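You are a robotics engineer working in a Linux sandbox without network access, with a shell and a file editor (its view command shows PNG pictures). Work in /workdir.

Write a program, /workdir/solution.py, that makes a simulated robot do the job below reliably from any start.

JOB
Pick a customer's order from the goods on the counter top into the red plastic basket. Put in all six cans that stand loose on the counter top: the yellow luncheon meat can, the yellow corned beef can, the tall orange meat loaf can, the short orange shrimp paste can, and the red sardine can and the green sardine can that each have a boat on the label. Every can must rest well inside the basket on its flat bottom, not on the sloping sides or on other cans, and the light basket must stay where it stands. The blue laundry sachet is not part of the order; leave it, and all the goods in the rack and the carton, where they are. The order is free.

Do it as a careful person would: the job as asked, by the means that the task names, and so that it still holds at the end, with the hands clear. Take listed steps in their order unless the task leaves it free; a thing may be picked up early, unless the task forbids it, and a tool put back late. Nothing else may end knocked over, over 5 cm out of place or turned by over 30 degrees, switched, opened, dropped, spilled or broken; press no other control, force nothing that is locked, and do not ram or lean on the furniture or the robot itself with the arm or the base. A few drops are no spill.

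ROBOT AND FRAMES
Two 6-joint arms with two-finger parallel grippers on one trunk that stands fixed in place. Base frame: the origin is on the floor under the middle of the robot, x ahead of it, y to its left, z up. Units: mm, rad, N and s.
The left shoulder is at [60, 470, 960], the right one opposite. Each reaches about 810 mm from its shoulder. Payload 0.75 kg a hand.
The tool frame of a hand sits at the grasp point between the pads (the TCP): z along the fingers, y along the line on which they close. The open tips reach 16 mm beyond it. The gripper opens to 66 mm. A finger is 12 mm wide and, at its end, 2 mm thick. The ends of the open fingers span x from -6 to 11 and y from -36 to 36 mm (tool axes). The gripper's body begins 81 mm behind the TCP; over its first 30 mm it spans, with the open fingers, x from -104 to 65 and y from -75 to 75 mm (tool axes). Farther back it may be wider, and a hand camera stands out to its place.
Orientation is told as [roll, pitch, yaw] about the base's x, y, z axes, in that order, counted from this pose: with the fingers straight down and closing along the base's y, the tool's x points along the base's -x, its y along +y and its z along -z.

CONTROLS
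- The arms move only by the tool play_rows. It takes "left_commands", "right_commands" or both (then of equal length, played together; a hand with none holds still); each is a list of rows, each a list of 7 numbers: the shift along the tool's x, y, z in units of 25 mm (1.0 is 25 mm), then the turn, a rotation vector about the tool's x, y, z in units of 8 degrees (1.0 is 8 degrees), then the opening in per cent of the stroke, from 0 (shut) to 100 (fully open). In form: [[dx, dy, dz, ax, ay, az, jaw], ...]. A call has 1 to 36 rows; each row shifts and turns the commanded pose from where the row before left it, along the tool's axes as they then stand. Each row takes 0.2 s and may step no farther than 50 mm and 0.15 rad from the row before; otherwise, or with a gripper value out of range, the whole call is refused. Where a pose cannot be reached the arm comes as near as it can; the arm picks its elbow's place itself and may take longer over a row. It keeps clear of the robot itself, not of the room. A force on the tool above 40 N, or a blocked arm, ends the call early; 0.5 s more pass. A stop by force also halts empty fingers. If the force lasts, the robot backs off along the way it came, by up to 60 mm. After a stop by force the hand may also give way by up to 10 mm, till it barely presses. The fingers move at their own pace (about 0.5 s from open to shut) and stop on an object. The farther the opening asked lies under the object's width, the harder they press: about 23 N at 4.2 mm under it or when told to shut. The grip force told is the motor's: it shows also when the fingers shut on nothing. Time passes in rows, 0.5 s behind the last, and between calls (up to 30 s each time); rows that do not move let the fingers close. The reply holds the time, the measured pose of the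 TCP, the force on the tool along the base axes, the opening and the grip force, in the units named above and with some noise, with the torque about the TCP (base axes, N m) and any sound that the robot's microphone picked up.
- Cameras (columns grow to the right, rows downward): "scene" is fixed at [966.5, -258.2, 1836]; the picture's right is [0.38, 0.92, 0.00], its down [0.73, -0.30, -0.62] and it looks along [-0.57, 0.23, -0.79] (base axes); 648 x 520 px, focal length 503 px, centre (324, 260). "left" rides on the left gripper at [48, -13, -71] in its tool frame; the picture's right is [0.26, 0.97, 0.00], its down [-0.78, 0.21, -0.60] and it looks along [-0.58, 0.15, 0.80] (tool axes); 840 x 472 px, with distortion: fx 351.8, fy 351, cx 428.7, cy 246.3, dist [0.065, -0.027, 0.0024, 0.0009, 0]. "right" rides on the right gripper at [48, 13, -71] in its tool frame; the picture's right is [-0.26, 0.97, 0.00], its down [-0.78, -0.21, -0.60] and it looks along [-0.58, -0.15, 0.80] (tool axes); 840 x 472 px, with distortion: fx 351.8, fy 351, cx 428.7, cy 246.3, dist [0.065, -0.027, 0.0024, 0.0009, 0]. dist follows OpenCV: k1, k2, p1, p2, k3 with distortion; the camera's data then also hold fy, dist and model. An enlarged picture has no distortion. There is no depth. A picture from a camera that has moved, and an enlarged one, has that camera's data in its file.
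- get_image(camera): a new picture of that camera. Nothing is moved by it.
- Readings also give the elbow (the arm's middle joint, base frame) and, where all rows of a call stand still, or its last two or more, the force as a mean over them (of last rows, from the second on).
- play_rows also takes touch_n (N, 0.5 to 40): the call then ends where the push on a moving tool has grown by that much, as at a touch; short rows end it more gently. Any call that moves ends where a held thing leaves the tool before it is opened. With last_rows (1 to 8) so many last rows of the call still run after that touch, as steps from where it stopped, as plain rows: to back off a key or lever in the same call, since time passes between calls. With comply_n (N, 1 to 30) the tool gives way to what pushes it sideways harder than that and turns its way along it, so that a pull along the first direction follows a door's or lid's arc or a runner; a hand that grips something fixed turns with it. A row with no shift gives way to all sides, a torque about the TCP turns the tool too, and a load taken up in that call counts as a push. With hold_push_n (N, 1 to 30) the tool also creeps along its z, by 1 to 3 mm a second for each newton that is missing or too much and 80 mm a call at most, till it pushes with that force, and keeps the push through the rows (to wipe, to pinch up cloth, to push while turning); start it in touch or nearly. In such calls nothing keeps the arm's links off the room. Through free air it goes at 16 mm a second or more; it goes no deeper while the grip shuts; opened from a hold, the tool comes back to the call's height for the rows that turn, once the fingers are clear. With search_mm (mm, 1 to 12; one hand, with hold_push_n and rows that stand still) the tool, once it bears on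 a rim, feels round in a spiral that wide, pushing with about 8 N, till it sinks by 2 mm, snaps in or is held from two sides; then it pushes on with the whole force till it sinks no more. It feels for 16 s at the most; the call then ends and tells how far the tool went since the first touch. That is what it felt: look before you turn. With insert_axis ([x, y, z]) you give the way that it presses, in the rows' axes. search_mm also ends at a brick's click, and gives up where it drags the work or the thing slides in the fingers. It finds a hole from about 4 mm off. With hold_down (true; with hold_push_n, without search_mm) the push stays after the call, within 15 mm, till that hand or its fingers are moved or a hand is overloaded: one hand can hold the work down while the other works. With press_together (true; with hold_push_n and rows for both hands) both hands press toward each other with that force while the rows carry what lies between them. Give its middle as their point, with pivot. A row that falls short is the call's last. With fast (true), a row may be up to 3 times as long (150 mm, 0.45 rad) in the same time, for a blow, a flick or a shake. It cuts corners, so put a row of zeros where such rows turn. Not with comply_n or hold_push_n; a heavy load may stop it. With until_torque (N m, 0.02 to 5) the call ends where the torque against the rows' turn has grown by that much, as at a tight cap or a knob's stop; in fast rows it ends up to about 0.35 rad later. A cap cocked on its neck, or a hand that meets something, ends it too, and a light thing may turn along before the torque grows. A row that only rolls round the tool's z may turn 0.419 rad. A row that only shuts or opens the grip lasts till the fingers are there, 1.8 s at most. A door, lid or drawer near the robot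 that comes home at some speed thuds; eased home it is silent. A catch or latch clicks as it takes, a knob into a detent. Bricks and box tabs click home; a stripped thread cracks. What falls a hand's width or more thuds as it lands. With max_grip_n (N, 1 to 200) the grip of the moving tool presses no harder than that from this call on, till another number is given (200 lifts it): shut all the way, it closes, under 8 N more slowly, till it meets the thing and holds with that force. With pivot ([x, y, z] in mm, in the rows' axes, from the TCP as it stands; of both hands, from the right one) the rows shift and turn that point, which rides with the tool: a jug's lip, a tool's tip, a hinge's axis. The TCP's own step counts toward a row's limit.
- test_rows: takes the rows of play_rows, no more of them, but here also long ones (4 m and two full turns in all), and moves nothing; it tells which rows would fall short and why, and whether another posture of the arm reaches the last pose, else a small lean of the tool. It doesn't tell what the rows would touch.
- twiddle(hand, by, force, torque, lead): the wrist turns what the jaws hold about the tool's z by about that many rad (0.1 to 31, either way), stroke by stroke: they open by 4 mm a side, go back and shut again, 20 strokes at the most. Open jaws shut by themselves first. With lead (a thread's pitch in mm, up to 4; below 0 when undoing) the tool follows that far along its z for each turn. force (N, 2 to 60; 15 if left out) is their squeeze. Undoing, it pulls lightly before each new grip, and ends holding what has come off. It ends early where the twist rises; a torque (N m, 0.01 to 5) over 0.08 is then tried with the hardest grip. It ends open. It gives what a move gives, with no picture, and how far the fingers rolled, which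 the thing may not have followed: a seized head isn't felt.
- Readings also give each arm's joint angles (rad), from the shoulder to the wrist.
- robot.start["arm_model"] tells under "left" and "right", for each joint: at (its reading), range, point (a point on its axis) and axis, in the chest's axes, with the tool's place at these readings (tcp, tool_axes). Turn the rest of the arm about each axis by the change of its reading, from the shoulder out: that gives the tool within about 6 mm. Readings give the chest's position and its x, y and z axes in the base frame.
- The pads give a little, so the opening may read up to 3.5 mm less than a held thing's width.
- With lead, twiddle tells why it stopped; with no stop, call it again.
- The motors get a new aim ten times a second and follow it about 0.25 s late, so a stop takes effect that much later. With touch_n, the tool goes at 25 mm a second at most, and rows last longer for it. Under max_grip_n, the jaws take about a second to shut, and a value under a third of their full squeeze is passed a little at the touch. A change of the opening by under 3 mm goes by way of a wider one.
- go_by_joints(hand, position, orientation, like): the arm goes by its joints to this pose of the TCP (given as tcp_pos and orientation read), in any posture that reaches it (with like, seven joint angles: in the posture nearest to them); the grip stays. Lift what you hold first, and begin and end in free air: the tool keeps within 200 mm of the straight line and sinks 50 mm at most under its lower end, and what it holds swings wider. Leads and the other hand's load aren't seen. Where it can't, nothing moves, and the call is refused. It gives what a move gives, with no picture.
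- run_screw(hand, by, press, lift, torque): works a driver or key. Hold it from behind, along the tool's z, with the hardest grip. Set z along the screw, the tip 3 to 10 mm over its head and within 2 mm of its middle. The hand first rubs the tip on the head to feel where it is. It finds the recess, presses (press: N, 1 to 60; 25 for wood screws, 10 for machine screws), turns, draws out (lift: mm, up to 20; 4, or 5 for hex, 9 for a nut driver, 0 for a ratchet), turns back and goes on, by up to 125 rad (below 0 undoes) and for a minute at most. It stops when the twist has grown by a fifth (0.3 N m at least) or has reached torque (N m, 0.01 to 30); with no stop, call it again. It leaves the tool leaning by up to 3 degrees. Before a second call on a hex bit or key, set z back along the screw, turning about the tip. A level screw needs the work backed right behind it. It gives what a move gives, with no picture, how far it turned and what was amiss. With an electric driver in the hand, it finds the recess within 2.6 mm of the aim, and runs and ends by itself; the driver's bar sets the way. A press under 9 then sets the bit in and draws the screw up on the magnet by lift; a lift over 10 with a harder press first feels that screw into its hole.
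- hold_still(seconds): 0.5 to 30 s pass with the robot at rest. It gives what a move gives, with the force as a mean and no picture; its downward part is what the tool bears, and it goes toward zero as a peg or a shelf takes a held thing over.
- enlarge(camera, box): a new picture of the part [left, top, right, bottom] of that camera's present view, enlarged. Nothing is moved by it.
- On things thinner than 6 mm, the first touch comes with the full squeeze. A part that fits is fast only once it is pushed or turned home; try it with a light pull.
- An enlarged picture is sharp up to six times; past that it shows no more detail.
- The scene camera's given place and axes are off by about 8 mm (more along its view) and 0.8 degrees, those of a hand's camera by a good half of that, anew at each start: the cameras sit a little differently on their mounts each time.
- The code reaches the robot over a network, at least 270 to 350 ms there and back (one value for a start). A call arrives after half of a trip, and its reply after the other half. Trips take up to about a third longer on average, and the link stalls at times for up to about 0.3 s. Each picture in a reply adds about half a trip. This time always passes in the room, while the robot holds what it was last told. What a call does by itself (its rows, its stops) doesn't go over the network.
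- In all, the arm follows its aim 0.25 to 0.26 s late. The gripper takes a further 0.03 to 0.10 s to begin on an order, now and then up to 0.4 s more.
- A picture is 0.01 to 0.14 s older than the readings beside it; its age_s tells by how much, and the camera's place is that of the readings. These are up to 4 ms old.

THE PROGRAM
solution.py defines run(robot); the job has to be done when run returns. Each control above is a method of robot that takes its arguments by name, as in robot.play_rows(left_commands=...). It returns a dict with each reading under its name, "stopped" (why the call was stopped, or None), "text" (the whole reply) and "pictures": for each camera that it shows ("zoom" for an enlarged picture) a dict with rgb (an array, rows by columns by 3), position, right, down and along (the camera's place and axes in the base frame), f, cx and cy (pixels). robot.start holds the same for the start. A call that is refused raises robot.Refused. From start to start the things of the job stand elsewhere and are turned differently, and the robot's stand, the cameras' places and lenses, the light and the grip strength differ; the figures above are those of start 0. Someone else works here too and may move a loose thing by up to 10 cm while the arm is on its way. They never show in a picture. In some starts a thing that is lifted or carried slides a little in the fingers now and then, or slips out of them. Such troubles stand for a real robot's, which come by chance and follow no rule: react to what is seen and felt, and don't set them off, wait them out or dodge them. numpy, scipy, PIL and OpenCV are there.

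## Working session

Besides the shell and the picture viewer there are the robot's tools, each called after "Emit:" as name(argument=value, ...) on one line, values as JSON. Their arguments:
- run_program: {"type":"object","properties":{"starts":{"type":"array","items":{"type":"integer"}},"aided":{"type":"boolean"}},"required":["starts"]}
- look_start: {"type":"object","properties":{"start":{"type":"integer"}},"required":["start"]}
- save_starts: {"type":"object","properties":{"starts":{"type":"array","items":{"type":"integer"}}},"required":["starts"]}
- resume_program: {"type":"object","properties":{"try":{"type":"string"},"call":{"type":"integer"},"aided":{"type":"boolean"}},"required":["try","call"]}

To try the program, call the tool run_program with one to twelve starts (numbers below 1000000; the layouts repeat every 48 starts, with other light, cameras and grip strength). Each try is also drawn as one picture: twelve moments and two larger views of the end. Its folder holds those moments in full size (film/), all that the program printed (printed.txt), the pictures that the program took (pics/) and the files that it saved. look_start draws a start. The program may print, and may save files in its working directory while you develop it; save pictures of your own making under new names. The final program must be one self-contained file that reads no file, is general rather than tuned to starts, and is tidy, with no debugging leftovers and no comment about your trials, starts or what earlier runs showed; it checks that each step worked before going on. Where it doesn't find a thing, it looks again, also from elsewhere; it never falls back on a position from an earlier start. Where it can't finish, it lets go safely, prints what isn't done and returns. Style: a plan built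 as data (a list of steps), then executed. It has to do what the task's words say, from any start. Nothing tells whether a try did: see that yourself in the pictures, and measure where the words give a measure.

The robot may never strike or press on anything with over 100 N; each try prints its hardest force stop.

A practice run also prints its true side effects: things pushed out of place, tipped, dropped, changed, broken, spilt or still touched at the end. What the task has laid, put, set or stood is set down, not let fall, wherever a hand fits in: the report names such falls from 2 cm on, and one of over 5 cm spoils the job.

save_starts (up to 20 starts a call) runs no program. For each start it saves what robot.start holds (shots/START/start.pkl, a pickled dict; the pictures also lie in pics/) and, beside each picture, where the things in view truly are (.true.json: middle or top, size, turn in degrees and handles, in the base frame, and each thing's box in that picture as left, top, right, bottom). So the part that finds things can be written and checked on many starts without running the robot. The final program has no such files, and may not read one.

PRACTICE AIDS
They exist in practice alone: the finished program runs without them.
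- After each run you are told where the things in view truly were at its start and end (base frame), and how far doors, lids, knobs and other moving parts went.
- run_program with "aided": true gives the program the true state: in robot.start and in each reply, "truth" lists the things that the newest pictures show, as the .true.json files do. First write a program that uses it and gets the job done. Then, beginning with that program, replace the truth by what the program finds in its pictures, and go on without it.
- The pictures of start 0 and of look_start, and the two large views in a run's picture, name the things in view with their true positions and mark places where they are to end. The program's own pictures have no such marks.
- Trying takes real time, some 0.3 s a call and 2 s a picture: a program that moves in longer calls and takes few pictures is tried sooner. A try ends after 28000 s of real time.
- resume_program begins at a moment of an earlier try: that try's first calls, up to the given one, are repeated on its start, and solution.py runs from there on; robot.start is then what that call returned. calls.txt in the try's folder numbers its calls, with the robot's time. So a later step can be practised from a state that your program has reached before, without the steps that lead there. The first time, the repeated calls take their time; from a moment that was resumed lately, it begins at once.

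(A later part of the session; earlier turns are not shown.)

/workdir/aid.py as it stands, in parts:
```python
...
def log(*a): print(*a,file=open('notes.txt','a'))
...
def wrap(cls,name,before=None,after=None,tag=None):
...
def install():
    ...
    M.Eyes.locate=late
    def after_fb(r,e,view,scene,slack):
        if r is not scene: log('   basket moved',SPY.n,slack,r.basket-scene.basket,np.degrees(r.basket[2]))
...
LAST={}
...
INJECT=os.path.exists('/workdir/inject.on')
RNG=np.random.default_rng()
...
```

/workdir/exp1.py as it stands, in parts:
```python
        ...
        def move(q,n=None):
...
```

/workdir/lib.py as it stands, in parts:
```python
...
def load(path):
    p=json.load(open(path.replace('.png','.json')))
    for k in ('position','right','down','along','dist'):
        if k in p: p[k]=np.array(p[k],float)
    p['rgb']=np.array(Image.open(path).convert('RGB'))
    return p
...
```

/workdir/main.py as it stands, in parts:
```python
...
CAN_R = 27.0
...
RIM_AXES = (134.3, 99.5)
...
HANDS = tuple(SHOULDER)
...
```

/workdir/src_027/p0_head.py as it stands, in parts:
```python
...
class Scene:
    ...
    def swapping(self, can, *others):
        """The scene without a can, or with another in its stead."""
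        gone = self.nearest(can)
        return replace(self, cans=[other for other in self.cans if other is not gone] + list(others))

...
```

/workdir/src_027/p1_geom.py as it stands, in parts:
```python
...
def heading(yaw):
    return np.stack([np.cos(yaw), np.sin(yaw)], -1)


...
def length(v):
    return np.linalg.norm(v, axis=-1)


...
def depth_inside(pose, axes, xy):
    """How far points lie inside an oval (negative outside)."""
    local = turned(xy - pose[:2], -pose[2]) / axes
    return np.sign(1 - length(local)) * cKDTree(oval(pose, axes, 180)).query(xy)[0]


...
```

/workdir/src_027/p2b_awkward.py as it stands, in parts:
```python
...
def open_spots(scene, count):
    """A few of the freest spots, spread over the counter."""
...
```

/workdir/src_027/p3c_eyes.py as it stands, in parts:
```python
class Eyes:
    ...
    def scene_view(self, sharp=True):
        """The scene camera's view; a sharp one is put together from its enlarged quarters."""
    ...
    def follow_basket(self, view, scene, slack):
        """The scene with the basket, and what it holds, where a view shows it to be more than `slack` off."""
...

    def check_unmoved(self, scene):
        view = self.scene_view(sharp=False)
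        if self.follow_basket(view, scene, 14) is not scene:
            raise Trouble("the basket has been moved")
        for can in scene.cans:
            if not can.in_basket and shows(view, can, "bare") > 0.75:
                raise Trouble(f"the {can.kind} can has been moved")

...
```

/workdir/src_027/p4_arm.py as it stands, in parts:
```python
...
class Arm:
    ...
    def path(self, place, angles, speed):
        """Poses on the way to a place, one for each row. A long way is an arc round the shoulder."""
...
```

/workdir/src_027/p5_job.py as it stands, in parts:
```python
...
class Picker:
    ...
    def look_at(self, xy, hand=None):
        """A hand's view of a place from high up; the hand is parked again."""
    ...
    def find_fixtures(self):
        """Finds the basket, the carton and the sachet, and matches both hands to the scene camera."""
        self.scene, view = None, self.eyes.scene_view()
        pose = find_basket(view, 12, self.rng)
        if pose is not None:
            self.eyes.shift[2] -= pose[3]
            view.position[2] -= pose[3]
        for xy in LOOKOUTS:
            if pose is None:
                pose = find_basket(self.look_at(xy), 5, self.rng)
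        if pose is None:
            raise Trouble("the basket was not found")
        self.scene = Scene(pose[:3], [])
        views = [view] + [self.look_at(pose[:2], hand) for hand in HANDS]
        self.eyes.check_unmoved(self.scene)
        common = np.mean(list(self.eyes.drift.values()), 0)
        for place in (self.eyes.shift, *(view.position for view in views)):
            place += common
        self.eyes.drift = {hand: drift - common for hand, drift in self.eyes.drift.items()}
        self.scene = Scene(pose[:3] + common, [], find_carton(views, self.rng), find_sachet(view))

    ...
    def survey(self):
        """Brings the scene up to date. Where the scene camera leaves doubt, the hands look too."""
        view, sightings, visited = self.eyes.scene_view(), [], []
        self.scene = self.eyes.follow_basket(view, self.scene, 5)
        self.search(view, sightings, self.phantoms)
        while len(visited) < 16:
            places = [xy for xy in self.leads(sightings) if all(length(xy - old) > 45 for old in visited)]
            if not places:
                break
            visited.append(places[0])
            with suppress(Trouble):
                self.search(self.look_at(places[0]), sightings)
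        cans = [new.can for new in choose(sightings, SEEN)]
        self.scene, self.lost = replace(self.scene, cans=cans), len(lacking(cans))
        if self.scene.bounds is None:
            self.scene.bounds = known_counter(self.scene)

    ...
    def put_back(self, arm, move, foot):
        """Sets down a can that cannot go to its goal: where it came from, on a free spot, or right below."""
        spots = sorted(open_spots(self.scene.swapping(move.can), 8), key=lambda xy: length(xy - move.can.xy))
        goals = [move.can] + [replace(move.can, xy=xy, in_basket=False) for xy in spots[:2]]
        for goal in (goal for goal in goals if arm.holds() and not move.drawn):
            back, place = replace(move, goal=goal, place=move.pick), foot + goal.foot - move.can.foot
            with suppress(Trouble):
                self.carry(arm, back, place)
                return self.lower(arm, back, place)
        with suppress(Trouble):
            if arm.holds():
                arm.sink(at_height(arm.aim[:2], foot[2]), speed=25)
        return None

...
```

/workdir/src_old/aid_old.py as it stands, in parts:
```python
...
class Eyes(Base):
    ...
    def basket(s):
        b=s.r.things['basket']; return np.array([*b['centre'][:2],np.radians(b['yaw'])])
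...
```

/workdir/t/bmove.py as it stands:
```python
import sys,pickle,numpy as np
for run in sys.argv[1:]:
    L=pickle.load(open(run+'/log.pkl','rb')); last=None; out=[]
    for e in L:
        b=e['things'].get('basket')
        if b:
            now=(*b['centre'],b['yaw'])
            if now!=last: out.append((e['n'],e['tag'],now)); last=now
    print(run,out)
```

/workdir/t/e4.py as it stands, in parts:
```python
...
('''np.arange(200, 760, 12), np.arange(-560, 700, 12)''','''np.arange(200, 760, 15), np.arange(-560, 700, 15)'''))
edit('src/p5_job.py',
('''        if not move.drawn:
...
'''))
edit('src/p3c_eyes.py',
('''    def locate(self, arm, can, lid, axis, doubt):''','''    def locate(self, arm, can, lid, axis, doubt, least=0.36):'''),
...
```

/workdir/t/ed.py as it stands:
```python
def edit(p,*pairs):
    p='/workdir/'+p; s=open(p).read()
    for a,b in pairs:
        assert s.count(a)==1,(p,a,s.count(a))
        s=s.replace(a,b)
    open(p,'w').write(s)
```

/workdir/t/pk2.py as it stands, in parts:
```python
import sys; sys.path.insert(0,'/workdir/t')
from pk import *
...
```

Emit:
run_program(starts=[480002,123465,777755,250045,90016,654354,31028,999957], aided=true)

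```text
start 480002: the program ran to its end; ended at 445 s after 217 calls; force stops 3, the hardest at 40 N; side effects: none; picture: runs/028_start480002/film.png
truly, at the start (base frame, mm): shrimp paste can middle [577.0, -196.0, 947.0], turned 118.0 degrees; plastic basket middle [417.0, -14.0, 963.0], turned -89.0 degrees; luncheon meat can middle [520.0, 180.0, 964.0], turned 170.0 degrees; boat-label sardine can middle [485.0, -317.0, 964.0], turned 175.0 degrees; boat-label sardine can middle [579.0, 264.0, 964.0], turned 4.0 degrees; corned beef can middle [541.0, 373.0, 964.0], turned 142.0 degrees; meat loaf can middle [405.0, -393.0, 964.0], turned 134.0 degrees; card drawer middle [498.0, 382.0, 848.0], slid to 0.0 (shut 0.0, open 280.0); sardine carton front flap middle [643.0, 350.0, 983.0], turned to 248.0 degrees (shut 0.0, open 252.0); fish-label sardine can middle [698.0, 437.0, 968.0], turned -92.0 degrees
truly, at the end (base frame, mm): shrimp paste can middle [435.0, 69.0, 950.0], turned 118.0 degrees; plastic basket middle [418.0, -14.0, 963.0], turned -89.0 degrees; luncheon meat can middle [460.0, -62.0, 967.0], turned 160.0 degrees; boat-label sardine can middle [399.0, -92.0, 967.0], turned -145.0 degrees; boat-label sardine can middle [456.0, 1.0, 967.0], turned -56.0 degrees; corned beef can middle [376.0, 38.0, 967.0], turned 122.0 degrees; meat loaf can middle [393.0, -28.0, 967.0], turned 143.0 degrees; red basket handle middle [353.0, -15.0, 1010.0], turned to -0.0 degrees (shut 0.0, open 180.0)
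truly, parts that move: card drawer slides from 0 (shut) to 280 (open) mm: 0 at the start, 0 to 0 on the way, 0 at the end; sardine carton front flap turns from 0 (shut) to 252 (open) degrees: 248 at the start, 248 to 248 on the way, 248 at the end; red basket handle turns from 0 (shut) to 180 (open) degrees: -0 at the start, -0 to -0 on the way, -0 at the end; sardine carton right flap turns from 0 (shut) to 194 (open) degrees: 186 at the start, 186 to 186 on the way, 186 at the end; cloth drawer slides from 0 (shut) to 280 (open) mm: 0 at the start, 0 to 0 on the way, 0 at the end; sardine carton back flap turns from 0 (shut) to 196 (open) degrees: 192 at the start, 192 to 192 on the way, 192 at the end; sardine carton left flap turns from 0 (shut) to 194 (open) degrees: 186 at the start, 186 to 186 on the way, 186 at the end

start 123465: the program ran to its end; ended at 604 s after 291 calls; force stops 1, the hardest at 40 N; side effects: none; picture: runs/028_start123465/film.png
truly, at the start (base frame, mm): shrimp paste can middle [543.0, -225.0, 947.0], turned -43.0 degrees; plastic basket middle [510.0, 63.0, 963.0], turned 180.0 degrees; luncheon meat can middle [409.0, 240.0, 964.0], turned 94.0 degrees; boat-label sardine can middle [416.0, -275.0, 964.0], turned -14.0 degrees; boat-label sardine can middle [524.0, 221.0, 964.0], turned -96.0 degrees; corned beef can middle [390.0, 332.0, 964.0], turned 134.0 degrees; meat loaf can middle [493.0, -433.0, 964.0], turned -24.0 degrees; card drawer middle [498.0, 432.0, 848.0], slid to 0.0 (shut 0.0, open 280.0); red basket handle middle [510.0, 127.0, 1010.0], turned to -0.0 degrees (shut 0.0, open 180.0); sardine carton front flap middle [643.0, 400.0, 983.0], turned to 248.0 degrees (shut 0.0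, open 252.0); cloth drawer middle [498.0, -141.0, 848.0], slid to 0.0 (shut 0.0, open 280.0)
truly, at the end (base frame, mm): shrimp paste can middle [540.0, 16.0, 950.0], turned -36.0 degrees; plastic basket middle [510.0, 63.0, 963.0], turned 180.0 degrees; luncheon meat can middle [593.0, 53.0, 967.0], turned 64.0 degrees; boat-label sardine can middle [492.0, 107.0, 967.0], turned 5.0 degrees; boat-label sardine can middle [430.0, 75.0, 967.0], turned -56.0 degrees; corned beef can middle [552.0, 99.0, 967.0], turned 144.0 degrees; meat loaf can middle [471.0, 27.0, 967.0], turned 46.0 degrees
truly, parts that move: card drawer slides from 0 (shut) to 280 (open) mm: 0 at the start, 0 to 0 on the way, 0 at the end; red basket handle turns from 0 (shut) to 180 (open) degrees: -0 at the start, -0 to -0 on the way, -0 at the end; sardine carton front flap turns from 0 (shut) to 252 (open) degrees: 248 at the start, 248 to 248 on the way, 248 at the end; cloth drawer slides from 0 (shut) to 280 (open) mm: 0 at the start, 0 to 0 on the way, 0 at the end; sardine carton right flap turns from 0 (shut) to 194 (open) degrees: 186 at the start, 186 to 186 on the way, 186 at the end; sardine carton left flap turns from 0 (shut) to 194 (open) degrees: 186 at the start, 186 to 186 on the way, 186 at the end; sardine carton back flap turns from 0 (shut) to 196 (open) degrees: 192 at the start, 192 to 192 on the way, 192 at the end
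Trouble: the can slipped out of the fingers.
Trouble: the can slipped out of the fingers.

start 777755: the program ran to its end; ended at 564 s after 273 calls; force stops 0; side effects: none; picture: runs/028_start777755/film.png
truly, at the start (base frame, mm): shrimp paste can middle [540.0, -178.0, 947.0], turned 123.0 degrees; plastic basket middle [477.0, 187.0, 963.0], turned 5.0 degrees; luncheon meat can middle [391.0, 395.0, 964.0], turned -107.0 degrees; boat-label sardine can middle [432.0, -56.0, 964.0], turned -78.0 degrees; boat-label sardine can middle [485.0, 379.0, 964.0], turned -172.0 degrees; corned beef can middle [462.0, 594.0, 964.0], turned -121.0 degrees; meat loaf can middle [394.0, -183.0, 964.0], turned -132.0 degrees; red basket handle middle [482.0, 123.0, 1010.0], turned to -0.0 degrees (shut 0.0, open 180.0)
truly, at the end (base frame, mm): shrimp paste can middle [532.0, 151.0, 950.0], turned 24.0 degrees; plastic basket middle [478.0, 186.0, 963.0], turned 5.0 degrees; luncheon meat can middle [500.0, 230.0, 967.0], turned -88.0 degrees; boat-label sardine can middle [564.0, 206.0, 967.0], turned -9.0 degrees; boat-label sardine can middle [464.0, 145.0, 967.0], turned 168.0 degrees; corned beef can middle [434.0, 227.0, 967.0], turned 159.0 degrees; meat loaf can middle [400.0, 169.0, 967.0], turned 168.0 degrees; red basket handle middle [483.0, 122.0, 1010.0], turned to -0.0 degrees (shut 0.0, open 180.0)
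truly, parts that move: red basket handle turns from 0 (shut) to 180 (open) degrees: -0 at the start, -0 to -0 on the way, -0 at the end; sardine carton front flap turns from 0 (shut) to 252 (open) degrees: 248 at the start, 248 to 248 on the way, 248 at the end; card drawer slides from 0 (shut) to 280 (open) mm: 0 at the start, 0 to 0 on the way, 0 at the end; sardine carton right flap turns from 0 (shut) to 194 (open) degrees: 186 at the start, 186 to 186 on the way, 186 at the end; cloth drawer slides from 0 (shut) to 280 (open) mm: 0 at the start, 0 to 0 on the way, 0 at the end; sardine carton left flap turns from 0 (shut) to 194 (open) degrees: 186 at the start, 186 to 186 on the way, 186 at the end

start 250045: the program ran to its end; ended at 430 s after 214 calls; force stops 2, the hardest at 40 N; side effects: none; picture: runs/028_start250045/film.png
truly, at the start (base frame, mm): shrimp paste can middle [645.0, -317.0, 947.0], turned 105.0 degrees; plastic basket middle [410.0, -57.0, 963.0], turned 31.0 degrees; luncheon meat can middle [483.0, 248.0, 964.0], turned 39.0 degrees; boat-label sardine can middle [355.0, -346.0, 964.0], turned 60.0 degrees; boat-label sardine can middle [564.0, 149.0, 964.0], turned 17.0 degrees; corned beef can middle [364.0, 297.0, 964.0], turned -110.0 degrees; meat loaf can middle [534.0, -345.0, 964.0], turned 54.0 degrees; red basket handle middle [443.0, -112.0, 1010.0], turned to -0.0 degrees (shut 0.0, open 180.0); cloth drawer middle [448.0, -191.0, 848.0], slid to 0.0 (shut 0.0, open 280.0); sardine carton front flap middle [594.0, 350.0, 983.0], turned to 248.0 degrees (shut 0.0, open 252.0); card drawer middle [448.0, 382.0, 848.0], slid to 0.0 (shut 0.0, open 280.0); fish-label sardine can middle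 [648.0, 437.0, 968.0], turned -92.0 degrees; sardine carton left flap middle [705.0, 520.0, 1017.0], turned to 186.0 degrees (shut 0.0, open 194.0)
truly, at the end (base frame, mm): shrimp paste can middle [433.0, 5.0, 950.0], turned -156.0 degrees; plastic basket middle [411.0, -56.0, 963.0], turned 31.0 degrees; luncheon meat can middle [483.0, -37.0, 967.0], turned 100.0 degrees; boat-label sardine can middle [427.0, -71.0, 967.0], turned 90.0 degrees; boat-label sardine can middle [391.0, -122.0, 967.0], turned -33.0 degrees; corned beef can middle [373.0, -24.0, 967.0], turned -130.0 degrees; meat loaf can middle [334.0, -88.0, 967.0], turned 54.0 degrees; red basket handle middle [443.0, -112.0, 1010.0], turned to -0.0 degrees (shut 0.0, open 180.0)
truly, parts that move: red basket handle turns from 0 (shut) to 180 (open) degrees: -0 at the start, -0 to -0 on the way, -0 at the end; cloth drawer slides from 0 (shut) to 280 (open) mm: 0 at the start, 0 to 0 on the way, 0 at the end; sardine carton front flap turns from 0 (shut) to 252 (open) degrees: 248 at the start, 248 to 248 on the way, 248 at the end; card drawer slides from 0 (shut) to 280 (open) mm: 0 at the start, 0 to 0 on the way, 0 at the end; sardine carton left flap turns from 0 (shut) to 194 (open) degrees: 186 at the start, 186 to 186 on the way, 186 at the end; sardine carton right flap turns from 0 (shut) to 194 (open) degrees: 186 at the start, 186 to 186 on the way, 186 at the end; sardine carton back flap turns from 0 (shut) to 196 (open) degrees: 192 at the start, 192 to 192 on the way, 192 at the end

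start 90016: the program ran to its end; ended at 463 s after 221 calls; force stops 6, the hardest at 40 N; side effects: none; picture: runs/028_start90016/film.png
truly, at the start (base frame, mm): shrimp paste can middle [578.0, -425.0, 947.0], turned -94.0 degrees; plastic basket middle [454.0, -83.0, 963.0], turned 68.0 degrees; luncheon meat can middle [390.0, 153.0, 964.0], turned 136.0 degrees; boat-label sardine can middle [409.0, -294.0, 964.0], turned 4.0 degrees; boat-label sardine can middle [528.0, 259.0, 964.0], turned 85.0 degrees; corned beef can middle [505.0, 134.0, 964.0], turned 38.0 degrees; meat loaf can middle [487.0, -410.0, 964.0], turned 77.0 degrees; card drawer middle [498.0, 432.0, 848.0], slid to 0.0 (shut 0.0, open 280.0); sardine carton front flap middle [643.0, 400.0, 983.0], turned to 248.0 degrees (shut 0.0, open 252.0)
truly, at the end (base frame, mm): shrimp paste can middle [497.0, -10.0, 950.0], turned -114.0 degrees; plastic basket middle [454.0, -83.0, 963.0], turned 68.0 degrees; luncheon meat can middle [478.0, -143.0, 967.0], turned 46.0 degrees; boat-label sardine can middle [407.0, -88.0, 967.0], turned 75.0 degrees; boat-label sardine can middle [503.0, -82.0, 967.0], turned 45.0 degrees; corned beef can middle [431.0, -28.0, 967.0], turned 39.0 degrees; meat loaf can middle [411.0, -150.0, 967.0], turned 107.0 degrees
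truly, parts that move: card drawer slides from 0 (shut) to 280 (open) mm: 0 at the start, 0 to 0 on the way, 0 at the end; sardine carton front flap turns from 0 (shut) to 252 (open) degrees: 248 at the start, 248 to 248 on the way, 248 at the end; red basket handle turns from 0 (shut) to 180 (open) degrees: -0 at the start, -0 to -0 on the way, -0 at the end; cloth drawer slides from 0 (shut) to 280 (open) mm: 0 at the start, 0 to 0 on the way, 0 at the end; sardine carton right flap turns from 0 (shut) to 194 (open) degrees: 186 at the start, 186 to 186 on the way, 186 at the end; sardine carton left flap turns from 0 (shut) to 194 (open) degrees: 186 at the start, 186 to 186 on the way, 186 at the end; sardine carton back flap turns from 0 (shut) to 196 (open) degrees: 192 at the start, 192 to 192 on the way, 192 at the end

start 654354: the program ran to its end; ended at 461 s after 223 calls; force stops 5, the hardest at 40 N; side effects: none; picture: runs/028_start654354/film.png
truly, at the start (base frame, mm): shrimp paste can middle [439.0, -225.0, 947.0], turned -4.0 degrees; plastic basket middle [450.0, -20.0, 963.0], turned -84.0 degrees; luncheon meat can middle [312.0, 266.0, 964.0], turned 6.0 degrees; boat-label sardine can middle [318.0, -314.0, 964.0], turned 107.0 degrees; boat-label sardine can middle [332.0, 181.0, 964.0], turned -30.0 degrees; corned beef can middle [372.0, 373.0, 964.0], turned -151.0 degrees; meat loaf can middle [450.0, -312.0, 964.0], turned 112.0 degrees; red basket handle middle [386.0, -27.0, 1010.0], turned to -0.0 degrees (shut 0.0, open 180.0); price card middle [630.0, -400.0, 920.0], turned -82.0 degrees; cloth drawer middle [448.0, -191.0, 848.0], slid to 0.0 (shut 0.0, open 280.0)
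truly, at the end (base frame, mm): shrimp paste can middle [459.0, 62.0, 950.0], turned 77.0 degrees; plastic basket middle [451.0, -19.0, 963.0], turned -84.0 degrees; luncheon meat can middle [497.0, -58.0, 967.0], turned 16.0 degrees; boat-label sardine can middle [431.0, -39.0, 967.0], turned 97.0 degrees; boat-label sardine can middle [492.0, 9.0, 967.0], turned -30.0 degrees; corned beef can middle [401.0, 24.0, 967.0], turned -151.0 degrees; meat loaf can middle [446.0, -100.0, 967.0], turned 165.0 degrees; red basket handle middle [387.0, -26.0, 1010.0], turned to -0.0 degrees (shut 0.0, open 180.0)
truly, parts that move: red basket handle turns from 0 (shut) to 180 (open) degrees: -0 at the start, -0 to -0 on the way, -0 at the end; cloth drawer slides from 0 (shut) to 280 (open) mm: 0 at the start, 0 to 0 on the way, 0 at the end; sardine carton front flap turns from 0 (shut) to 252 (open) degrees: 248 at the start, 248 to 248 on the way, 248 at the end; sardine carton right flap turns from 0 (shut) to 194 (open) degrees: 186 at the start, 186 to 186 on the way, 186 at the end; card drawer slides from 0 (shut) to 280 (open) mm: 0 at the start, 0 to 0 on the way, 0 at the end; sardine carton left flap turns from 0 (shut) to 194 (open) degrees: 186 at the start, 186 to 186 on the way, 186 at the end

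start 31028: the program ran to its end; ended at 525 s after 236 calls; force stops 0; side effects: none; picture: runs/028_start31028/film.png
truly, at the start (base frame, mm): shrimp paste can middle [614.0, -267.0, 947.0], turned -47.0 degrees; plastic basket middle [519.0, -8.0, 963.0], turned -170.0 degrees; luncheon meat can middle [523.0, 167.0, 964.0], turned -91.0 degrees; boat-label sardine can middle [419.0, -175.0, 964.0], turned -178.0 degrees; boat-label sardine can middle [694.0, 287.0, 964.0], turned -114.0 degrees; corned beef can middle [416.0, 359.0, 964.0], turned -58.0 degrees; meat loaf can middle [444.0, -284.0, 964.0], turned -87.0 degrees; red basket handle middle [508.0, 55.0, 1010.0], turned to -0.0 degrees (shut 0.0, open 180.0); card drawer middle [548.0, 582.0, 848.0], slid to 0.0 (shut 0.0, open 280.0)
truly, at the end (base frame, mm): shrimp paste can middle [574.0, 39.0, 950.0], turned -67.0 degrees; plastic basket middle [518.0, -12.0, 963.0], turned -170.0 degrees; luncheon meat can middle [502.0, 38.0, 967.0], turned -118.0 degrees; boat-label sardine can middle [450.0, 6.0, 967.0], turned -138.0 degrees; boat-label sardine can middle [593.0, -22.0, 967.0], turned -171.0 degrees; corned beef can middle [533.0, -25.0, 967.0], turned -48.0 degrees; meat loaf can middle [476.0, -54.0, 967.0], turned -47.0 degrees
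truly, parts that move: red basket handle turns from 0 (shut) to 180 (open) degrees: -0 at the start, -0 to -0 on the way, -0 at the end; card drawer slides from 0 (shut) to 280 (open) mm: 0 at the start, 0 to 0 on the way, 0 at the end; cloth drawer slides from 0 (shut) to 280 (open) mm: 0 at the start, 0 to 0 on the way, 0 at the end; sardine carton right flap turns from 0 (shut) to 194 (open) degrees: 186 at the start, 186 to 186 on the way, 186 at the end; sardine carton front flap turns from 0 (shut) to 252 (open) degrees: 248 at the start, 248 to 248 on the way, 248 at the end; sardine carton back flap turns from 0 (shut) to 196 (open) degrees: 192 at the start, 192 to 192 on the way, 192 at the end; sardine carton left flap turns from 0 (shut) to 194 (open) degrees: 186 at the start, 186 to 186 on the way, 186 at the end
Trouble: the can slipped out of the fingers.

start 999957: the program ran to its end; ended at 447 s after 212 calls; force stops 0; side effects: none; picture: runs/028_start999957/film.png
truly, at the start (base frame, mm): shrimp paste can middle [572.0, -248.0, 947.0], turned -31.0 degrees; plastic basket middle [407.0, 37.0, 963.0], turned 175.0 degrees; luncheon meat can middle [418.0, 307.0, 964.0], turned 86.0 degrees; boat-label sardine can middle [348.0, -259.0, 964.0], turned 133.0 degrees; boat-label sardine can middle [497.0, 375.0, 964.0], turned 80.0 degrees; corned beef can middle [324.0, 334.0, 964.0], turned -120.0 degrees; meat loaf can middle [448.0, -443.0, 964.0], turned 104.0 degrees; red basket handle middle [413.0, 101.0, 1010.0], turned to -0.0 degrees (shut 0.0, open 180.0); cloth drawer middle [448.0, -191.0, 848.0], slid to 0.0 (shut 0.0, open 280.0)
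truly, at the end (base frame, mm): shrimp paste can middle [391.0, 88.0, 950.0], turned 29.0 degrees; plastic basket middle [407.0, 37.0, 963.0], turned 175.0 degrees; luncheon meat can middle [353.0, -2.0, 967.0], turned 6.0 degrees; boat-label sardine can middle [415.0, 18.0, 967.0], turned 124.0 degrees; boat-label sardine can middle [326.0, 63.0, 967.0], turned 60.0 degrees; corned beef can middle [485.0, 15.0, 967.0], turned -140.0 degrees; meat loaf can middle [453.0, 78.0, 967.0], turned 155.0 degrees; red basket handle middle [413.0, 101.0, 1010.0], turned to -0.0 degrees (shut 0.0, open 180.0)
truly, parts that move: red basket handle turns from 0 (shut) to 180 (open) degrees: -0 at the start, -0 to -0 on the way, -0 at the end; cloth drawer slides from 0 (shut) to 280 (open) mm: 0 at the start, 0 to 0 on the way, 0 at the end; sardine carton front flap turns from 0 (shut) to 252 (open) degrees: 248 at the start, 248 to 248 on the way, 248 at the end; sardine carton right flap turns from 0 (shut) to 194 (open) degrees: 186 at the start, 186 to 186 on the way, 186 at the end; card drawer slides from 0 (shut) to 280 (open) mm: 0 at the start, 0 to 0 on the way, 0 at the end; sardine carton left flap turns from 0 (shut) to 194 (open) degrees: 186 at the start, 186 to 186 on the way, 186 at the end
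```

```bash
cd /workdir; python t/place.py runs/028*; grep -h "^END" runs/028*/notes.txt | cut -c1-230; grep -c "STOP" runs/028*/notes.txt; grep -B3 -A2 "STOP" runs/028_start90016/notes.txt | grep -v "^   loc" | cut -c1-200; python t/bmove.py runs/028_start31028;  grep "!!\|^MOVE\|^SURVEY" runs/028_start31028/notes.txt | cut -c1-220
```

```text
n 48 radial/tangential error mean [0.2 0.2] sd [2.4 2.3] max 7.1
read miss mean [ 1.6 -1.1] sd [6.1 6. ]
planned wall [ 9.7  9.7  9.8  9.9 10.1 10.2 10.3 10.6 10.7 10.9 11.4 11.6] 
got [ 6.3  6.8  7.5  7.6  7.6  9.2  9.7 10.2 10.3 10.9 11.  11.2]
[[ 0.6 -0.3 -0.8  0.4]
 [ 0.2  0.4  0.5 -0.1]] [2.2 2.2]
END t601 calls 291 cpu 222 [('short', 13.3, 0, 923.0), ('yellow', 11.3, 0, 923.0), ('green', 18.6, 0, 923.0), ('red', 13.3, 0, 923.0), ('yellow', 20.0, 0, 923.0), ('orange', 21.1, 0, 923.0)]
END t428 calls 214 cpu 146 [('short', 12.1, 0, 923.0), ('yellow', 15.8, 0, 923.0), ('green', 42.7, 0, 923.0), ('red', 6.9, 0, 923.0), ('yellow', 15.9, 0, 923.0), ('orange', 11.0, 0, 923.0)]
END t522 calls 236 cpu 188 [('short', 5.7, 0, 923.0), ('yellow', 11.8, 0, 923.0), ('green', 14.7, 0, 923.0), ('red', 13.9, 0, 923.0), ('yellow', 47.7, 0, 923.0), ('orange', 19.0, 0, 923.0)]
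END t442 calls 217 cpu 148 [('short', 8.0, 0, 923.0), ('yellow', 12.6, 0, 923.0), ('green', 11.2, 0, 923.0), ('red', 24.8, 0, 923.0), ('yellow', 10.9, 0, 923.0), ('orange', 37.8, 0, 923.0)]
END t458 calls 223 cpu 160 [('short', 11.6, 0, 923.0), ('yellow', 14.2, 0, 923.0), ('green', 40.4, 0, 923.0), ('red', 18.0, 0, 923.0), ('yellow', 9.2, 0, 923.0), ('orange', 12.7, 0, 923.0)]
END t561 calls 273 cpu 198 [('short', 13.1, 0, 923.0), ('yellow', 19.3, 0, 923.0), ('green', 6.3, 0, 923.0), ('red', 23.0, 0, 923.0), ('yellow', 12.5, 0, 923.0), ('orange', 14.8, 0, 923.0)]
END t460 calls 221 cpu 155 [('short', 9.7, 0, 923.0), ('yellow', 10.2, 0, 923.0), ('green', 20.2, 0, 923.0), ('red', 17.4, 0, 923.0), ('yellow', 14.4, 0, 923.0), ('orange', 13.7, 0, 923.0)]
END t444 calls 212 cpu 165 [('short', 12.9, 0, 923.0), ('yellow', 9.7, 0, 923.0), ('green', 45.3, 0, 923.0), ('red', 7.6, 0, 923.0), ('yellow', 12.3, 0, 923.0), ('orange', 11.7, 0, 923.0)]
runs/028_start123465/notes.txt:3
runs/028_start250045/notes.txt:2
runs/028_start31028/notes.txt:1
runs/028_start480002/notes.txt:3
runs/028_start654354/notes.txt:5
runs/028_start777755/notes.txt:0
runs/028_start90016/notes.txt:6
runs/028_start999957/notes.txt:0
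   shut 97 w 52.9 F [ 2.8 -1.5  6.6]
   load 99 clear 0.93 foot moved [ 1.   0.2 -0. ] axis [-0.2 -0.1  0. ]  err [-1.5 -0.7  2.6] w 52.9 ('true-read', array([-12.7, -19.8,  -0.8]), 'tilt', 1)
   load 101 clear 0.91 foot moved [ 0.9 -0.6  0. ] axis [-0.2  0.1 -0. ]  err [1.3 3.1 0.5] w 52.9 ('true-read', array([-25.8, -18.1,  -4.5]), 'tilt', 4)
   STOP 104 stopped in row 4 (left hand): the force on the tool passed its limit at 40 N (the readings are from after the stop); the commanded pose is now the measured one []
   STOP 106 stopped in row 3 (left hand): the force on the tool passed its limit at 40 N (the readings are from after the stop); the commanded pose is now the measured one []
   load 109 clear 0.82 foot moved [ 1.2 -1.2 -0. ] axis [-0.1 -0.  -0. ]  err [-2.  -0.7 -1.6] w 52.9 ('true-read', array([-23.8, -19.8,  -4.2]), 'tilt', 1)
   open 110 place [528.1 -63.2 926.7] err [ 0.6 -3.9  8.1] F [ 13.1 -15.5  12.6]
--
   shut 161 w 53.0 F [-0.1 -0.2  6.8]
   load 163 clear 0.66 foot moved [ 1.  -1.9 -1. ] axis [-0.1  1.1  0. ]  err [ 0.4 -0.9  2.7] w 53.0 ('true-read', array([-17.4, -20. ,  -3.1]), 'tilt', 0)
   load 165 clear 0.83 foot moved [ 0.8 -0.9 -0.6] axis [-2.1  1.9 -0.3]  err [-2.8  4.6  2. ] w 53.0 ('true-read', array([-25.3, -13.9,  -3.8]), 'tilt', 7)
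   STOP 168 stopped in row 4 (left hand): the force on the tool passed its limit at 40 N (the readings are from after the stop); the commanded pose is now the measured one []
   STOP 171 stopped in row 3 (left hand): the force on the tool passed its limit at 40 N (the readings are from after the stop); the commanded pose is now the measured one []
   STOP 173 stopped in row 3 (left hand): the force on the tool passed its limit at 40 N (the readings are from after the stop); the commanded pose is now the measured one []
   load 176 clear 0.69 foot moved [-0.7  0.1 -0.1] axis [ 0.6  0.5 -0. ]  err [-1.9 -1.7 -0.7] w 53.0 ('true-read', array([-23.7, -16.1,  -4.2]), 'tilt', 2)
   open 177 place [455.8 -13.1 927.2] err [-0.1 -3.1  9.5] F [ 15.6 -21.9  10. ]
   STOP 181 stopped in row 1 (left hand): the force on the tool passed its limit at 40 N (the readings are from after the stop); the commanded pose is now the measured one []
SURVEY 191 t404 cpu139 red[506, -73]P e10; yellow[434, -22]P e7; orange[414, -144]P e7; yellow[481, -136]P e9; green[413, -283] e11; short[499, -3]P e7 | scores [0.94, 0.92, 0.87, 0.87, 0.72, 0.64]
MOVE 191 t404 right green[413, -283] [30. 20.  0.] -> green[410, -79]P [100.  20.   0.] depth 14.0 0.0  
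runs/028_start31028 [(1, '', (519.0, -8.0, 963.0, -170.0)), (72, '', (519.0, -12.0, 963.0, -170.0)), (197, '', (518.0, -12.0, 963.0, -170.0))]
SURVEY 29 t70 cpu28 orange[442, -278] e7; green[414, -174] e5; short[612, -261] e6; yellow[519, 171] e5; yellow[410, 362] e7; red[690, 290] e5 | scores [0.9, 0.86, 0.86, 0.78, 0.76, 0.76]
MOVE 29 t70 right short[612, -261] [60. 53.  0.] -> short[567, 44]P [40. 53.  0.] depth 14.0 0.0  
SURVEY 61 t155 cpu70 orange[442, -278] e7; yellow[519, 171] e5; yellow[410, 362] e7; red[690, 290] e5; short[571, 43]P e4; green[417, -170] e6 | scores [1.0, 0.89, 0.86, 0.86, 0.65, 0.64]
MOVE 61 t155 left yellow[519, 171] [-20.  53.   0.] -> yellow[591, -16]P [-40.  53.   0.] depth 14.0 0.0  
!! 73 Trouble: the can slipped out of the fingers.
SURVEY 81 t205 cpu93 orange[442, -278] e7; yellow[518, 170] e5; yellow[410, 362] e7; red[690, 290] e5; short[571, 42]P e5; green[417, -169] e6 | scores [1.0, 0.87, 0.86, 0.86, 0.65, 0.63]
MOVE 81 t205 left red[690, 290] [20. 53.  0.] -> red[591, -19]P [-40.  53.   0.] depth 14.0 0.0  
SURVEY 114 t285 cpu122 red[589, -19]P e5; orange[442, -278] e7; yellow[518, 171] e5; yellow[410, 362] e7; short[571, 41]P e5; green[417, -169] e6 | scores [1.0, 1.0, 0.88, 0.87, 0.64, 0.63]
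MOVE 114 t285 left yellow[410, 362] [-30.  53.   0.] -> yellow[528, -22]P [-20.  53.   0.] depth 14.0 0.0  
SURVEY 146 t350 cpu140 orange[442, -278] e7; red[589, -19]P e5; yellow[530, -23]P e5; yellow[518, 171] e5; short[571, 41]P e5; green[417, -169] e6 | scores [1.0, 0.99, 0.93, 0.88, 0.63, 0.63]
MOVE 146 t350 left yellow[518, 170] [-40.  28.   0.] -> yellow[501, 41]P [-70.  28.   0.] depth 14.0 0.0  
SURVEY 176 t408 cpu156 orange[442, -278] e7; red[589, -19]P e5; yellow[498, 40]P e6; yellow[530, -24]P e5; green[417, -169] e6; short[570, 41]P e5 | scores [1.0, 0.99, 0.97, 0.92, 0.64, 0.63]
MOVE 176 t408 right green[417, -169] [30. 28.  0.] -> green[444, 8]P [70. 28.  0.] depth 14.0 0.0  
SURVEY 206 t465 cpu172 orange[442, -278] e7; red[588, -19]P e5; yellow[529, -23]P e5; yellow[497, 40]P e5; green[446, 10]P e6; short[570, 41]P e4 | scores [1.0, 0.99, 0.93, 0.91, 0.9, 0.63]
MOVE 206 t465 right orange[442, -278] [30. 20.  0.] -> orange[471, -52]P [70. 20.  0.] depth 14.0 0.0  
SURVEY 236 t522 cpu188 red[588, -19]P e5; green[446, 10]P e6; yellow[497, 40]P e5; yellow[529, -23]P e5; orange[472, -51]P e5; short[570, 41]P e4 | scores [0.98, 0.9, 0.89, 0.88, 0.85, 0.63]
```

```bash
cd /workdir && cat t/moved.py | head -30; python - <<'E'
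import pickle,glob,numpy as np
# any can that changes place while both hands are open and far away
for run in sorted(glob.glob('/workdir/runs/02[6-8]*')):
    L=pickle.load(open(run+'/log.pkl','rb')); last={}; rep={}; near={}
    for e in L:
        rep={**rep,**e['reply']}
        if 'left_tcp_pos' not in rep or 'right_tcp_pos' not in rep: continue
        for n,t in e['things'].items():
            if n=='carton': continue
            c=np.array(t['centre'])
            if n in last and np.linalg.norm(c-last[n])>12 and not near.get(n): print(run[14:],e['n'],n,last[n],c)
            d=min(np.linalg.norm(np.array(rep[h+'_tcp_pos'])-c) for h in('left','right'))
            if n not in last or (c!=last[n]).any(): near[n]=False
            near[n]=near.get(n) or d<70; last[n]=c
E
```

```text
import sys,pickle,numpy as np
# cans that changed place while no closed hand was near
for run in sys.argv[1:]:
    try: L=pickle.load(open(run+'/log.pkl','rb'))
    except Exception: continue
    last={}; R={}; held={}
    for e in L:
        R={**R,**e['reply']}
        for n,t in e['things'].items():
            if n=='carton': continue
            c=np.array(t['centre'])
            for h in ('left','right'):
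                if h+'_tcp_pos' in R and n in last and np.linalg.norm(np.array(R[h+'_tcp_pos'])-last[n][0])<55 : held[n]=e['n']
            if n in last and np.linalg.norm(c-last[n][0])>12 and e['n']-held.get(n,-99)>25:
                print(run,n,'call',e['n'],'t',R.get('time'),last[n][0],'->',c,'tcp',R.get('left_tcp_pos'),R.get('right_tcp_pos'))
            last[n]=(c,e['n'])
026_start53 199 green [516. -13. 967.] [ 585.  201. 1078.]
026_start53 264 shrimp paste can [552.  63. 950.] [572.  63. 950.]
```

```bash
cd /workdir/t && cat > e1.py <<'E'
from ed import edit
edit('src/p3c_eyes.py',('''    def check_unmoved(self, scene):
        view = self.scene_view(sharp=False)
        if self.follow_basket(view, scene, 14) is not scene:
''','''    def check_unmoved(self, scene, sharp=False):
        view = self.scene_view(sharp)
        if self.follow_basket(view, scene, 5 if sharp else 14) is not scene:
'''))
edit('src/p5_job.py',('''        self.eyes.check_unmoved(self.scene)
        common =''','''        self.eyes.check_unmoved(self.scene, sharp=True)
        common ='''),
('''        self.scene = self.eyes.follow_basket(view, self.scene, 5)
''','''        before, self.scene = self.scene, self.eyes.follow_basket(view, self.scene, 5)
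        for hand in HANDS if self.scene is not before else ():
            with suppress(Trouble):
                self.look_at(self.scene.basket[:2], hand)
'''),
('''        spots = sorted(open_spots(self.scene.swapping(move.can), 8), key=lambda xy: length(xy - move.can.xy))
        goals = [move.can] + [replace(move.can, xy=xy, in_basket=False) for xy in spots[:2]]
''','''        rest = self.scene.swapping(move.can)
        scene = self.eyes.follow_basket(self.eyes.scene_view(sharp=False), rest, 14)
        spots = sorted(open_spots(scene, 8), key=lambda xy: length(xy - move.can.xy))
        goals = [replace(move.can, xy=xy, in_basket=False) for xy in spots[:2]]
        if scene is rest or depth_inside(scene.basket, RIM_AXES, move.can.xy) < -2 * CAN_R:
            goals.insert(0, move.can)
'''))
E
python e1.py; cd ..; sh build.sh
python - <<'E'
import sys; sys.path.insert(0,'/workdir/t')
from ed import edit
edit('aid.py',('''    def after_fb(''','''    def late_basket(p,arm,move,foot):
        if INJECT and LAST.get('k') in (3,9) and move.goal.in_basket and LAST.get('done')!=LAST['k']:
            LAST['done']=LAST['k']; sc=p.scene; d=RNG.uniform(20,80)*M.heading(RNG.uniform(0,7)); log('## INJECT basket belief while carrying',d)
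            sc.basket=sc.basket+np.r_[d,0]
            for o in sc.cans:
                if o.in_basket: o.xy=o.xy+d
    wrap(M.Picker,'carry',before=late_basket)
    def after_fb('''))
E
touch inject.on; python -c "import aid"
```

```text
(no output)
```

Emit:
run_program(starts=[4822,9623,14425,19227,24029], aided=true)

```text
start 4822: the program ran to its end; ended at 864 s after 389 calls; force stops 0; side effects: none; picture: runs/029_start4822/film.png
truly, at the start (base frame, mm): shrimp paste can middle [620.0, -144.0, 947.0], turned 86.0 degrees; plastic basket middle [481.0, 147.0, 963.0], turned 88.0 degrees; luncheon meat can middle [394.0, 339.0, 964.0], turned -78.0 degrees; boat-label sardine can middle [368.0, -51.0, 964.0], turned 97.0 degrees; boat-label sardine can middle [531.0, 391.0, 964.0], turned -56.0 degrees; corned beef can middle [428.0, 424.0, 964.0], turned 165.0 degrees; meat loaf can middle [513.0, -122.0, 964.0], turned -73.0 degrees; red basket handle middle [545.0, 145.0, 1010.0], turned to -0.0 degrees (shut 0.0, open 180.0); sardine carton front flap middle [643.0, 400.0, 983.0], turned to 248.0 degrees (shut 0.0, open 252.0); card drawer middle [498.0, 432.0, 848.0], slid to 0.0 (shut 0.0, open 280.0)
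truly, at the end (base frame, mm): shrimp paste can middle [468.0, 66.0, 950.0], turned 28.0 degrees; plastic basket middle [482.0, 147.0, 963.0], turned 88.0 degrees; luncheon meat can middle [505.0, 168.0, 967.0], turned -177.0 degrees; boat-label sardine can middle [497.0, 226.0, 967.0], turned -143.0 degrees; boat-label sardine can middle [437.0, 128.0, 967.0], turned -156.0 degrees; corned beef can middle [441.0, 191.0, 967.0], turned 165.0 degrees; meat loaf can middle [524.0, 104.0, 967.0], turned -76.0 degrees
truly, parts that move: red basket handle turns from 0 (shut) to 180 (open) degrees: -0 at the start, -0 to -0 on the way, -0 at the end; sardine carton front flap turns from 0 (shut) to 252 (open) degrees: 248 at the start, 248 to 248 on the way, 248 at the end; card drawer slides from 0 (shut) to 280 (open) mm: 0 at the start, 0 to 0 on the way, 0 at the end; sardine carton right flap turns from 0 (shut) to 194 (open) degrees: 186 at the start, 186 to 186 on the way, 186 at the end; cloth drawer slides from 0 (shut) to 280 (open) mm: 0 at the start, 0 to 0 on the way, 0 at the end; sardine carton left flap turns from 0 (shut) to 194 (open) degrees: 186 at the start, 186 to 186 on the way, 186 at the end; sardine carton back flap turns from 0 (shut) to 196 (open) degrees: 192 at the start, 192 to 192 on the way, 192 at the end
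Trouble: the left hand does not see the green can.
Trouble: the can slipped out of the fingers.
Trouble: the basket has been moved.
Trouble: the orange can has been moved.
Trouble: the basket has been moved.

start 9623: the program ran to its end; ended at 1311 s after 533 calls; force stops 5, the hardest at 40 N; side effects: loaf box on the floor; picture: runs/029_start9623/film.png
truly, at the start (base frame, mm): shrimp paste can middle [531.0, -473.0, 947.0], turned 83.0 degrees; plastic basket middle [408.0, -107.0, 963.0], turned -111.0 degrees; luncheon meat can middle [368.0, 112.0, 964.0], turned 18.0 degrees; boat-label sardine can middle [368.0, -337.0, 964.0], turned 118.0 degrees; boat-label sardine can middle [515.0, 192.0, 964.0], turned 175.0 degrees; corned beef can middle [323.0, 296.0, 964.0], turned 154.0 degrees; meat loaf can middle [338.0, -455.0, 964.0], turned -170.0 degrees; red basket handle middle [348.0, -84.0, 1010.0], turned to -0.0 degrees (shut 0.0, open 180.0); sardine carton front flap middle [594.0, 350.0, 983.0], turned to 248.0 degrees (shut 0.0, open 252.0); cloth drawer middle [448.0, -191.0, 848.0], slid to 0.0 (shut 0.0, open 280.0); card drawer middle [448.0, 382.0, 848.0], slid to 0.0 (shut 0.0, open 280.0); fish-label sardine can middle [648.0, 437.0, 968.0], turned -92.0 degrees; sardine carton left flap middle [705.0, 520.0, 1017.0], turned to 186.0 degrees (shut 0.0, open 194.0)
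truly, at the end (base frame, mm): shrimp paste can middle [449.0, -36.0, 950.0], turned 133.0 degrees; plastic basket middle [410.0, -106.0, 963.0], turned -111.0 degrees; luncheon meat can middle [434.0, -170.0, 967.0], turned -72.0 degrees; boat-label sardine can middle [372.0, -181.0, 967.0], turned 148.0 degrees; boat-label sardine can middle [384.0, -56.0, 967.0], turned 153.0 degrees; corned beef can middle [446.0, -111.0, 967.0], turned 68.0 degrees; red basket handle middle [350.0, -84.0, 1010.0], turned to -0.0 degrees (shut 0.0, open 180.0)
truly, parts that move: red basket handle turns from 0 (shut) to 180 (open) degrees: -0 at the start, -0 to -0 on the way, -0 at the end; sardine carton front flap turns from 0 (shut) to 252 (open) degrees: 248 at the start, 248 to 248 on the way, 248 at the end; cloth drawer slides from 0 (shut) to 280 (open) mm: 0 at the start, 0 to 0 on the way, 0 at the end; card drawer slides from 0 (shut) to 280 (open) mm: 0 at the start, 0 to 0 on the way, 0 at the end; sardine carton left flap turns from 0 (shut) to 194 (open) degrees: 186 at the start, 186 to 186 on the way, 186 at the end; sardine carton right flap turns from 0 (shut) to 194 (open) degrees: 186 at the start, 186 to 186 on the way, 186 at the end; sardine carton back flap turns from 0 (shut) to 196 (open) degrees: 192 at the start, 192 to 192 on the way, 192 at the end
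Trouble: the short can has been moved.
Trouble: the basket has been moved.
Trouble: the basket has been moved.
Trouble: the yellow can has been moved.
Trouble: the can slipped out of the fingers.
Trouble: the left hand does not see the yellow can.
Trouble: the can slipped out of the fingers.
Trouble: the can slipped out of the fingers.
Not done: the orange can was not found.

start 14425: the program ran to its end; ended at 831 s after 365 calls; force stops 1, the hardest at 40 N; side effects: none; picture: runs/029_start14425/film.png
truly, at the start (base frame, mm): shrimp paste can middle [584.0, -57.0, 947.0], turned 171.0 degrees; plastic basket middle [478.0, 185.0, 963.0], turned -165.0 degrees; luncheon meat can middle [371.0, 420.0, 964.0], turned 103.0 degrees; boat-label sardine can middle [379.0, -17.0, 964.0], turned 133.0 degrees; boat-label sardine can middle [573.0, 453.0, 964.0], turned -22.0 degrees; corned beef can middle [481.0, 650.0, 964.0], turned -134.0 degrees; meat loaf can middle [438.0, -265.0, 964.0], turned -73.0 degrees; red basket handle middle [462.0, 247.0, 1010.0], turned to -0.0 degrees (shut 0.0, open 180.0); card drawer middle [498.0, 432.0, 848.0], slid to 0.0 (shut 0.0, open 280.0); sardine carton front flap middle [643.0, 400.0, 983.0], turned to 248.0 degrees (shut 0.0, open 252.0)
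truly, at the end (base frame, mm): shrimp paste can middle [531.0, 154.0, 950.0], turned -158.0 degrees; plastic basket middle [479.0, 185.0, 963.0], turned -165.0 degrees; luncheon meat can middle [494.0, 215.0, 967.0], turned 93.0 degrees; boat-label sardine can middle [402.0, 159.0, 967.0], turned 73.0 degrees; boat-label sardine can middle [467.0, 136.0, 967.0], turned -53.0 degrees; corned beef can middle [427.0, 214.0, 967.0], turned 109.0 degrees; meat loaf can middle [562.0, 228.0, 967.0], turned 38.0 degrees; red basket handle middle [462.0, 247.0, 1010.0], turned to -0.0 degrees (shut 0.0, open 180.0)
truly, parts that move: red basket handle turns from 0 (shut) to 180 (open) degrees: -0 at the start, -0 to -0 on the way, -0 at the end; card drawer slides from 0 (shut) to 280 (open) mm: 0 at the start, 0 to 0 on the way, 0 at the end; sardine carton front flap turns from 0 (shut) to 252 (open) degrees: 248 at the start, 248 to 248 on the way, 248 at the end; sardine carton right flap turns from 0 (shut) to 194 (open) degrees: 186 at the start, 186 to 186 on the way, 186 at the end; cloth drawer slides from 0 (shut) to 280 (open) mm: 0 at the start, 0 to 0 on the way, 0 at the end; sardine carton left flap turns from 0 (shut) to 194 (open) degrees: 186 at the start, 186 to 186 on the way, 186 at the end
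Trouble: the yellow can has been moved.
Trouble: the left hand does not see the short can.
Trouble: the basket has been moved.
Trouble: the basket has been moved.

start 19227: the program ran to its end; ended at 941 s after 397 calls; force stops 4, the hardest at 40 N; side effects: none; picture: runs/029_start19227/film.png
truly, at the start (base frame, mm): shrimp paste can middle [468.0, -444.0, 947.0], turned -176.0 degrees; plastic basket middle [457.0, -119.0, 963.0], turned -14.0 degrees; luncheon meat can middle [374.0, 129.0, 964.0], turned -143.0 degrees; boat-label sardine can middle [408.0, -369.0, 964.0], turned 88.0 degrees; boat-label sardine can middle [590.0, 185.0, 964.0], turned -134.0 degrees; corned beef can middle [547.0, 273.0, 964.0], turned 116.0 degrees; meat loaf can middle [556.0, -423.0, 964.0], turned 10.0 degrees; red basket handle middle [442.0, -182.0, 1010.0], turned to -0.0 degrees (shut 0.0, open 180.0); card drawer middle [498.0, 432.0, 848.0], slid to 0.0 (shut 0.0, open 280.0); sardine carton front flap middle [644.0, 400.0, 983.0], turned to 248.0 degrees (shut 0.0, open 252.0); cloth drawer middle [498.0, -141.0, 848.0], slid to 0.0 (shut 0.0, open 280.0)
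truly, at the end (base frame, mm): shrimp paste can middle [509.0, -84.0, 950.0], turned 134.0 degrees; plastic basket middle [458.0, -118.0, 963.0], turned -14.0 degrees; luncheon meat can middle [486.0, -171.0, 967.0], turned 117.0 degrees; boat-label sardine can middle [420.0, -148.0, 967.0], turned 88.0 degrees; boat-label sardine can middle [540.0, -135.0, 967.0], turned 166.0 degrees; corned beef can middle [437.0, -65.0, 967.0], turned 56.0 degrees; meat loaf can middle [376.0, -100.0, 967.0], turned -10.0 degrees; red basket handle middle [442.0, -181.0, 1010.0], turned to -0.0 degrees (shut 0.0, open 180.0)
truly, parts that move: red basket handle turns from 0 (shut) to 180 (open) degrees: -0 at the start, -0 to -0 on the way, -0 at the end; card drawer slides from 0 (shut) to 280 (open) mm: 0 at the start, 0 to 0 on the way, 0 at the end; sardine carton front flap turns from 0 (shut) to 252 (open) degrees: 248 at the start, 248 to 248 on the way, 248 at the end; cloth drawer slides from 0 (shut) to 280 (open) mm: 0 at the start, 0 to 0 on the way, 0 at the end; sardine carton right flap turns from 0 (shut) to 194 (open) degrees: 186 at the start, 186 to 186 on the way, 186 at the end
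Trouble: the short can has been moved.
Trouble: the short can has been moved.
Trouble: the basket has been moved.
Trouble: the basket has been moved.
Trouble: the yellow can has been moved.

start 24029: the program ran to its end; ended at 606 s after 286 calls; force stops 0; side effects: none; picture: runs/029_start24029/film.png
truly, at the start (base frame, mm): shrimp paste can middle [340.0, -324.0, 947.0], turned -119.0 degrees; plastic basket middle [343.0, 25.0, 963.0], turned 70.0 degrees; luncheon meat can middle [273.0, 307.0, 964.0], turned 131.0 degrees; boat-label sardine can middle [383.0, -224.0, 964.0], turned -43.0 degrees; boat-label sardine can middle [512.0, 250.0, 964.0], turned 159.0 degrees; corned beef can middle [373.0, 282.0, 964.0], turned -98.0 degrees; meat loaf can middle [430.0, -324.0, 964.0], turned -166.0 degrees; red basket handle middle [403.0, 3.0, 1010.0], turned to -0.0 degrees (shut 0.0, open 180.0); cloth drawer middle [398.0, -41.0, 848.0], slid to 0.0 (shut 0.0, open 280.0); price card middle [580.0, -250.0, 920.0], turned -82.0 degrees
truly, at the end (base frame, mm): shrimp paste can middle [316.0, 77.0, 950.0], turned -39.0 degrees; plastic basket middle [344.0, 26.0, 963.0], turned 70.0 degrees; luncheon meat can middle [312.0, -53.0, 967.0], turned 60.0 degrees; boat-label sardine can middle [378.0, 103.0, 967.0], turned -22.0 degrees; boat-label sardine can middle [397.0, 38.0, 967.0], turned 109.0 degrees; corned beef can middle [305.0, 11.0, 967.0], turned -128.0 degrees; meat loaf can middle [366.0, -19.0, 967.0], turned -77.0 degrees; red basket handle middle [404.0, 4.0, 1010.0], turned to -0.0 degrees (shut 0.0, open 180.0)
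truly, parts that move: red basket handle turns from 0 (shut) to 180 (open) degrees: -0 at the start, -0 to -0 on the way, -0 at the end; cloth drawer slides from 0 (shut) to 280 (open) mm: 0 at the start, 0 to 0 on the way, 0 at the end; sardine carton right flap turns from 0 (shut) to 194 (open) degrees: 186 at the start, 186 to 186 on the way, 186 at the end; sardine carton front flap turns from 0 (shut) to 252 (open) degrees: 248 at the start, 248 to 248 on the way, 248 at the end; card drawer slides from 0 (shut) to 280 (open) mm: 0 at the start, 0 to 0 on the way, 0 at the end
Trouble: the basket has been moved.
Trouble: the basket has been moved.
Trouble: the orange can has been moved.
```

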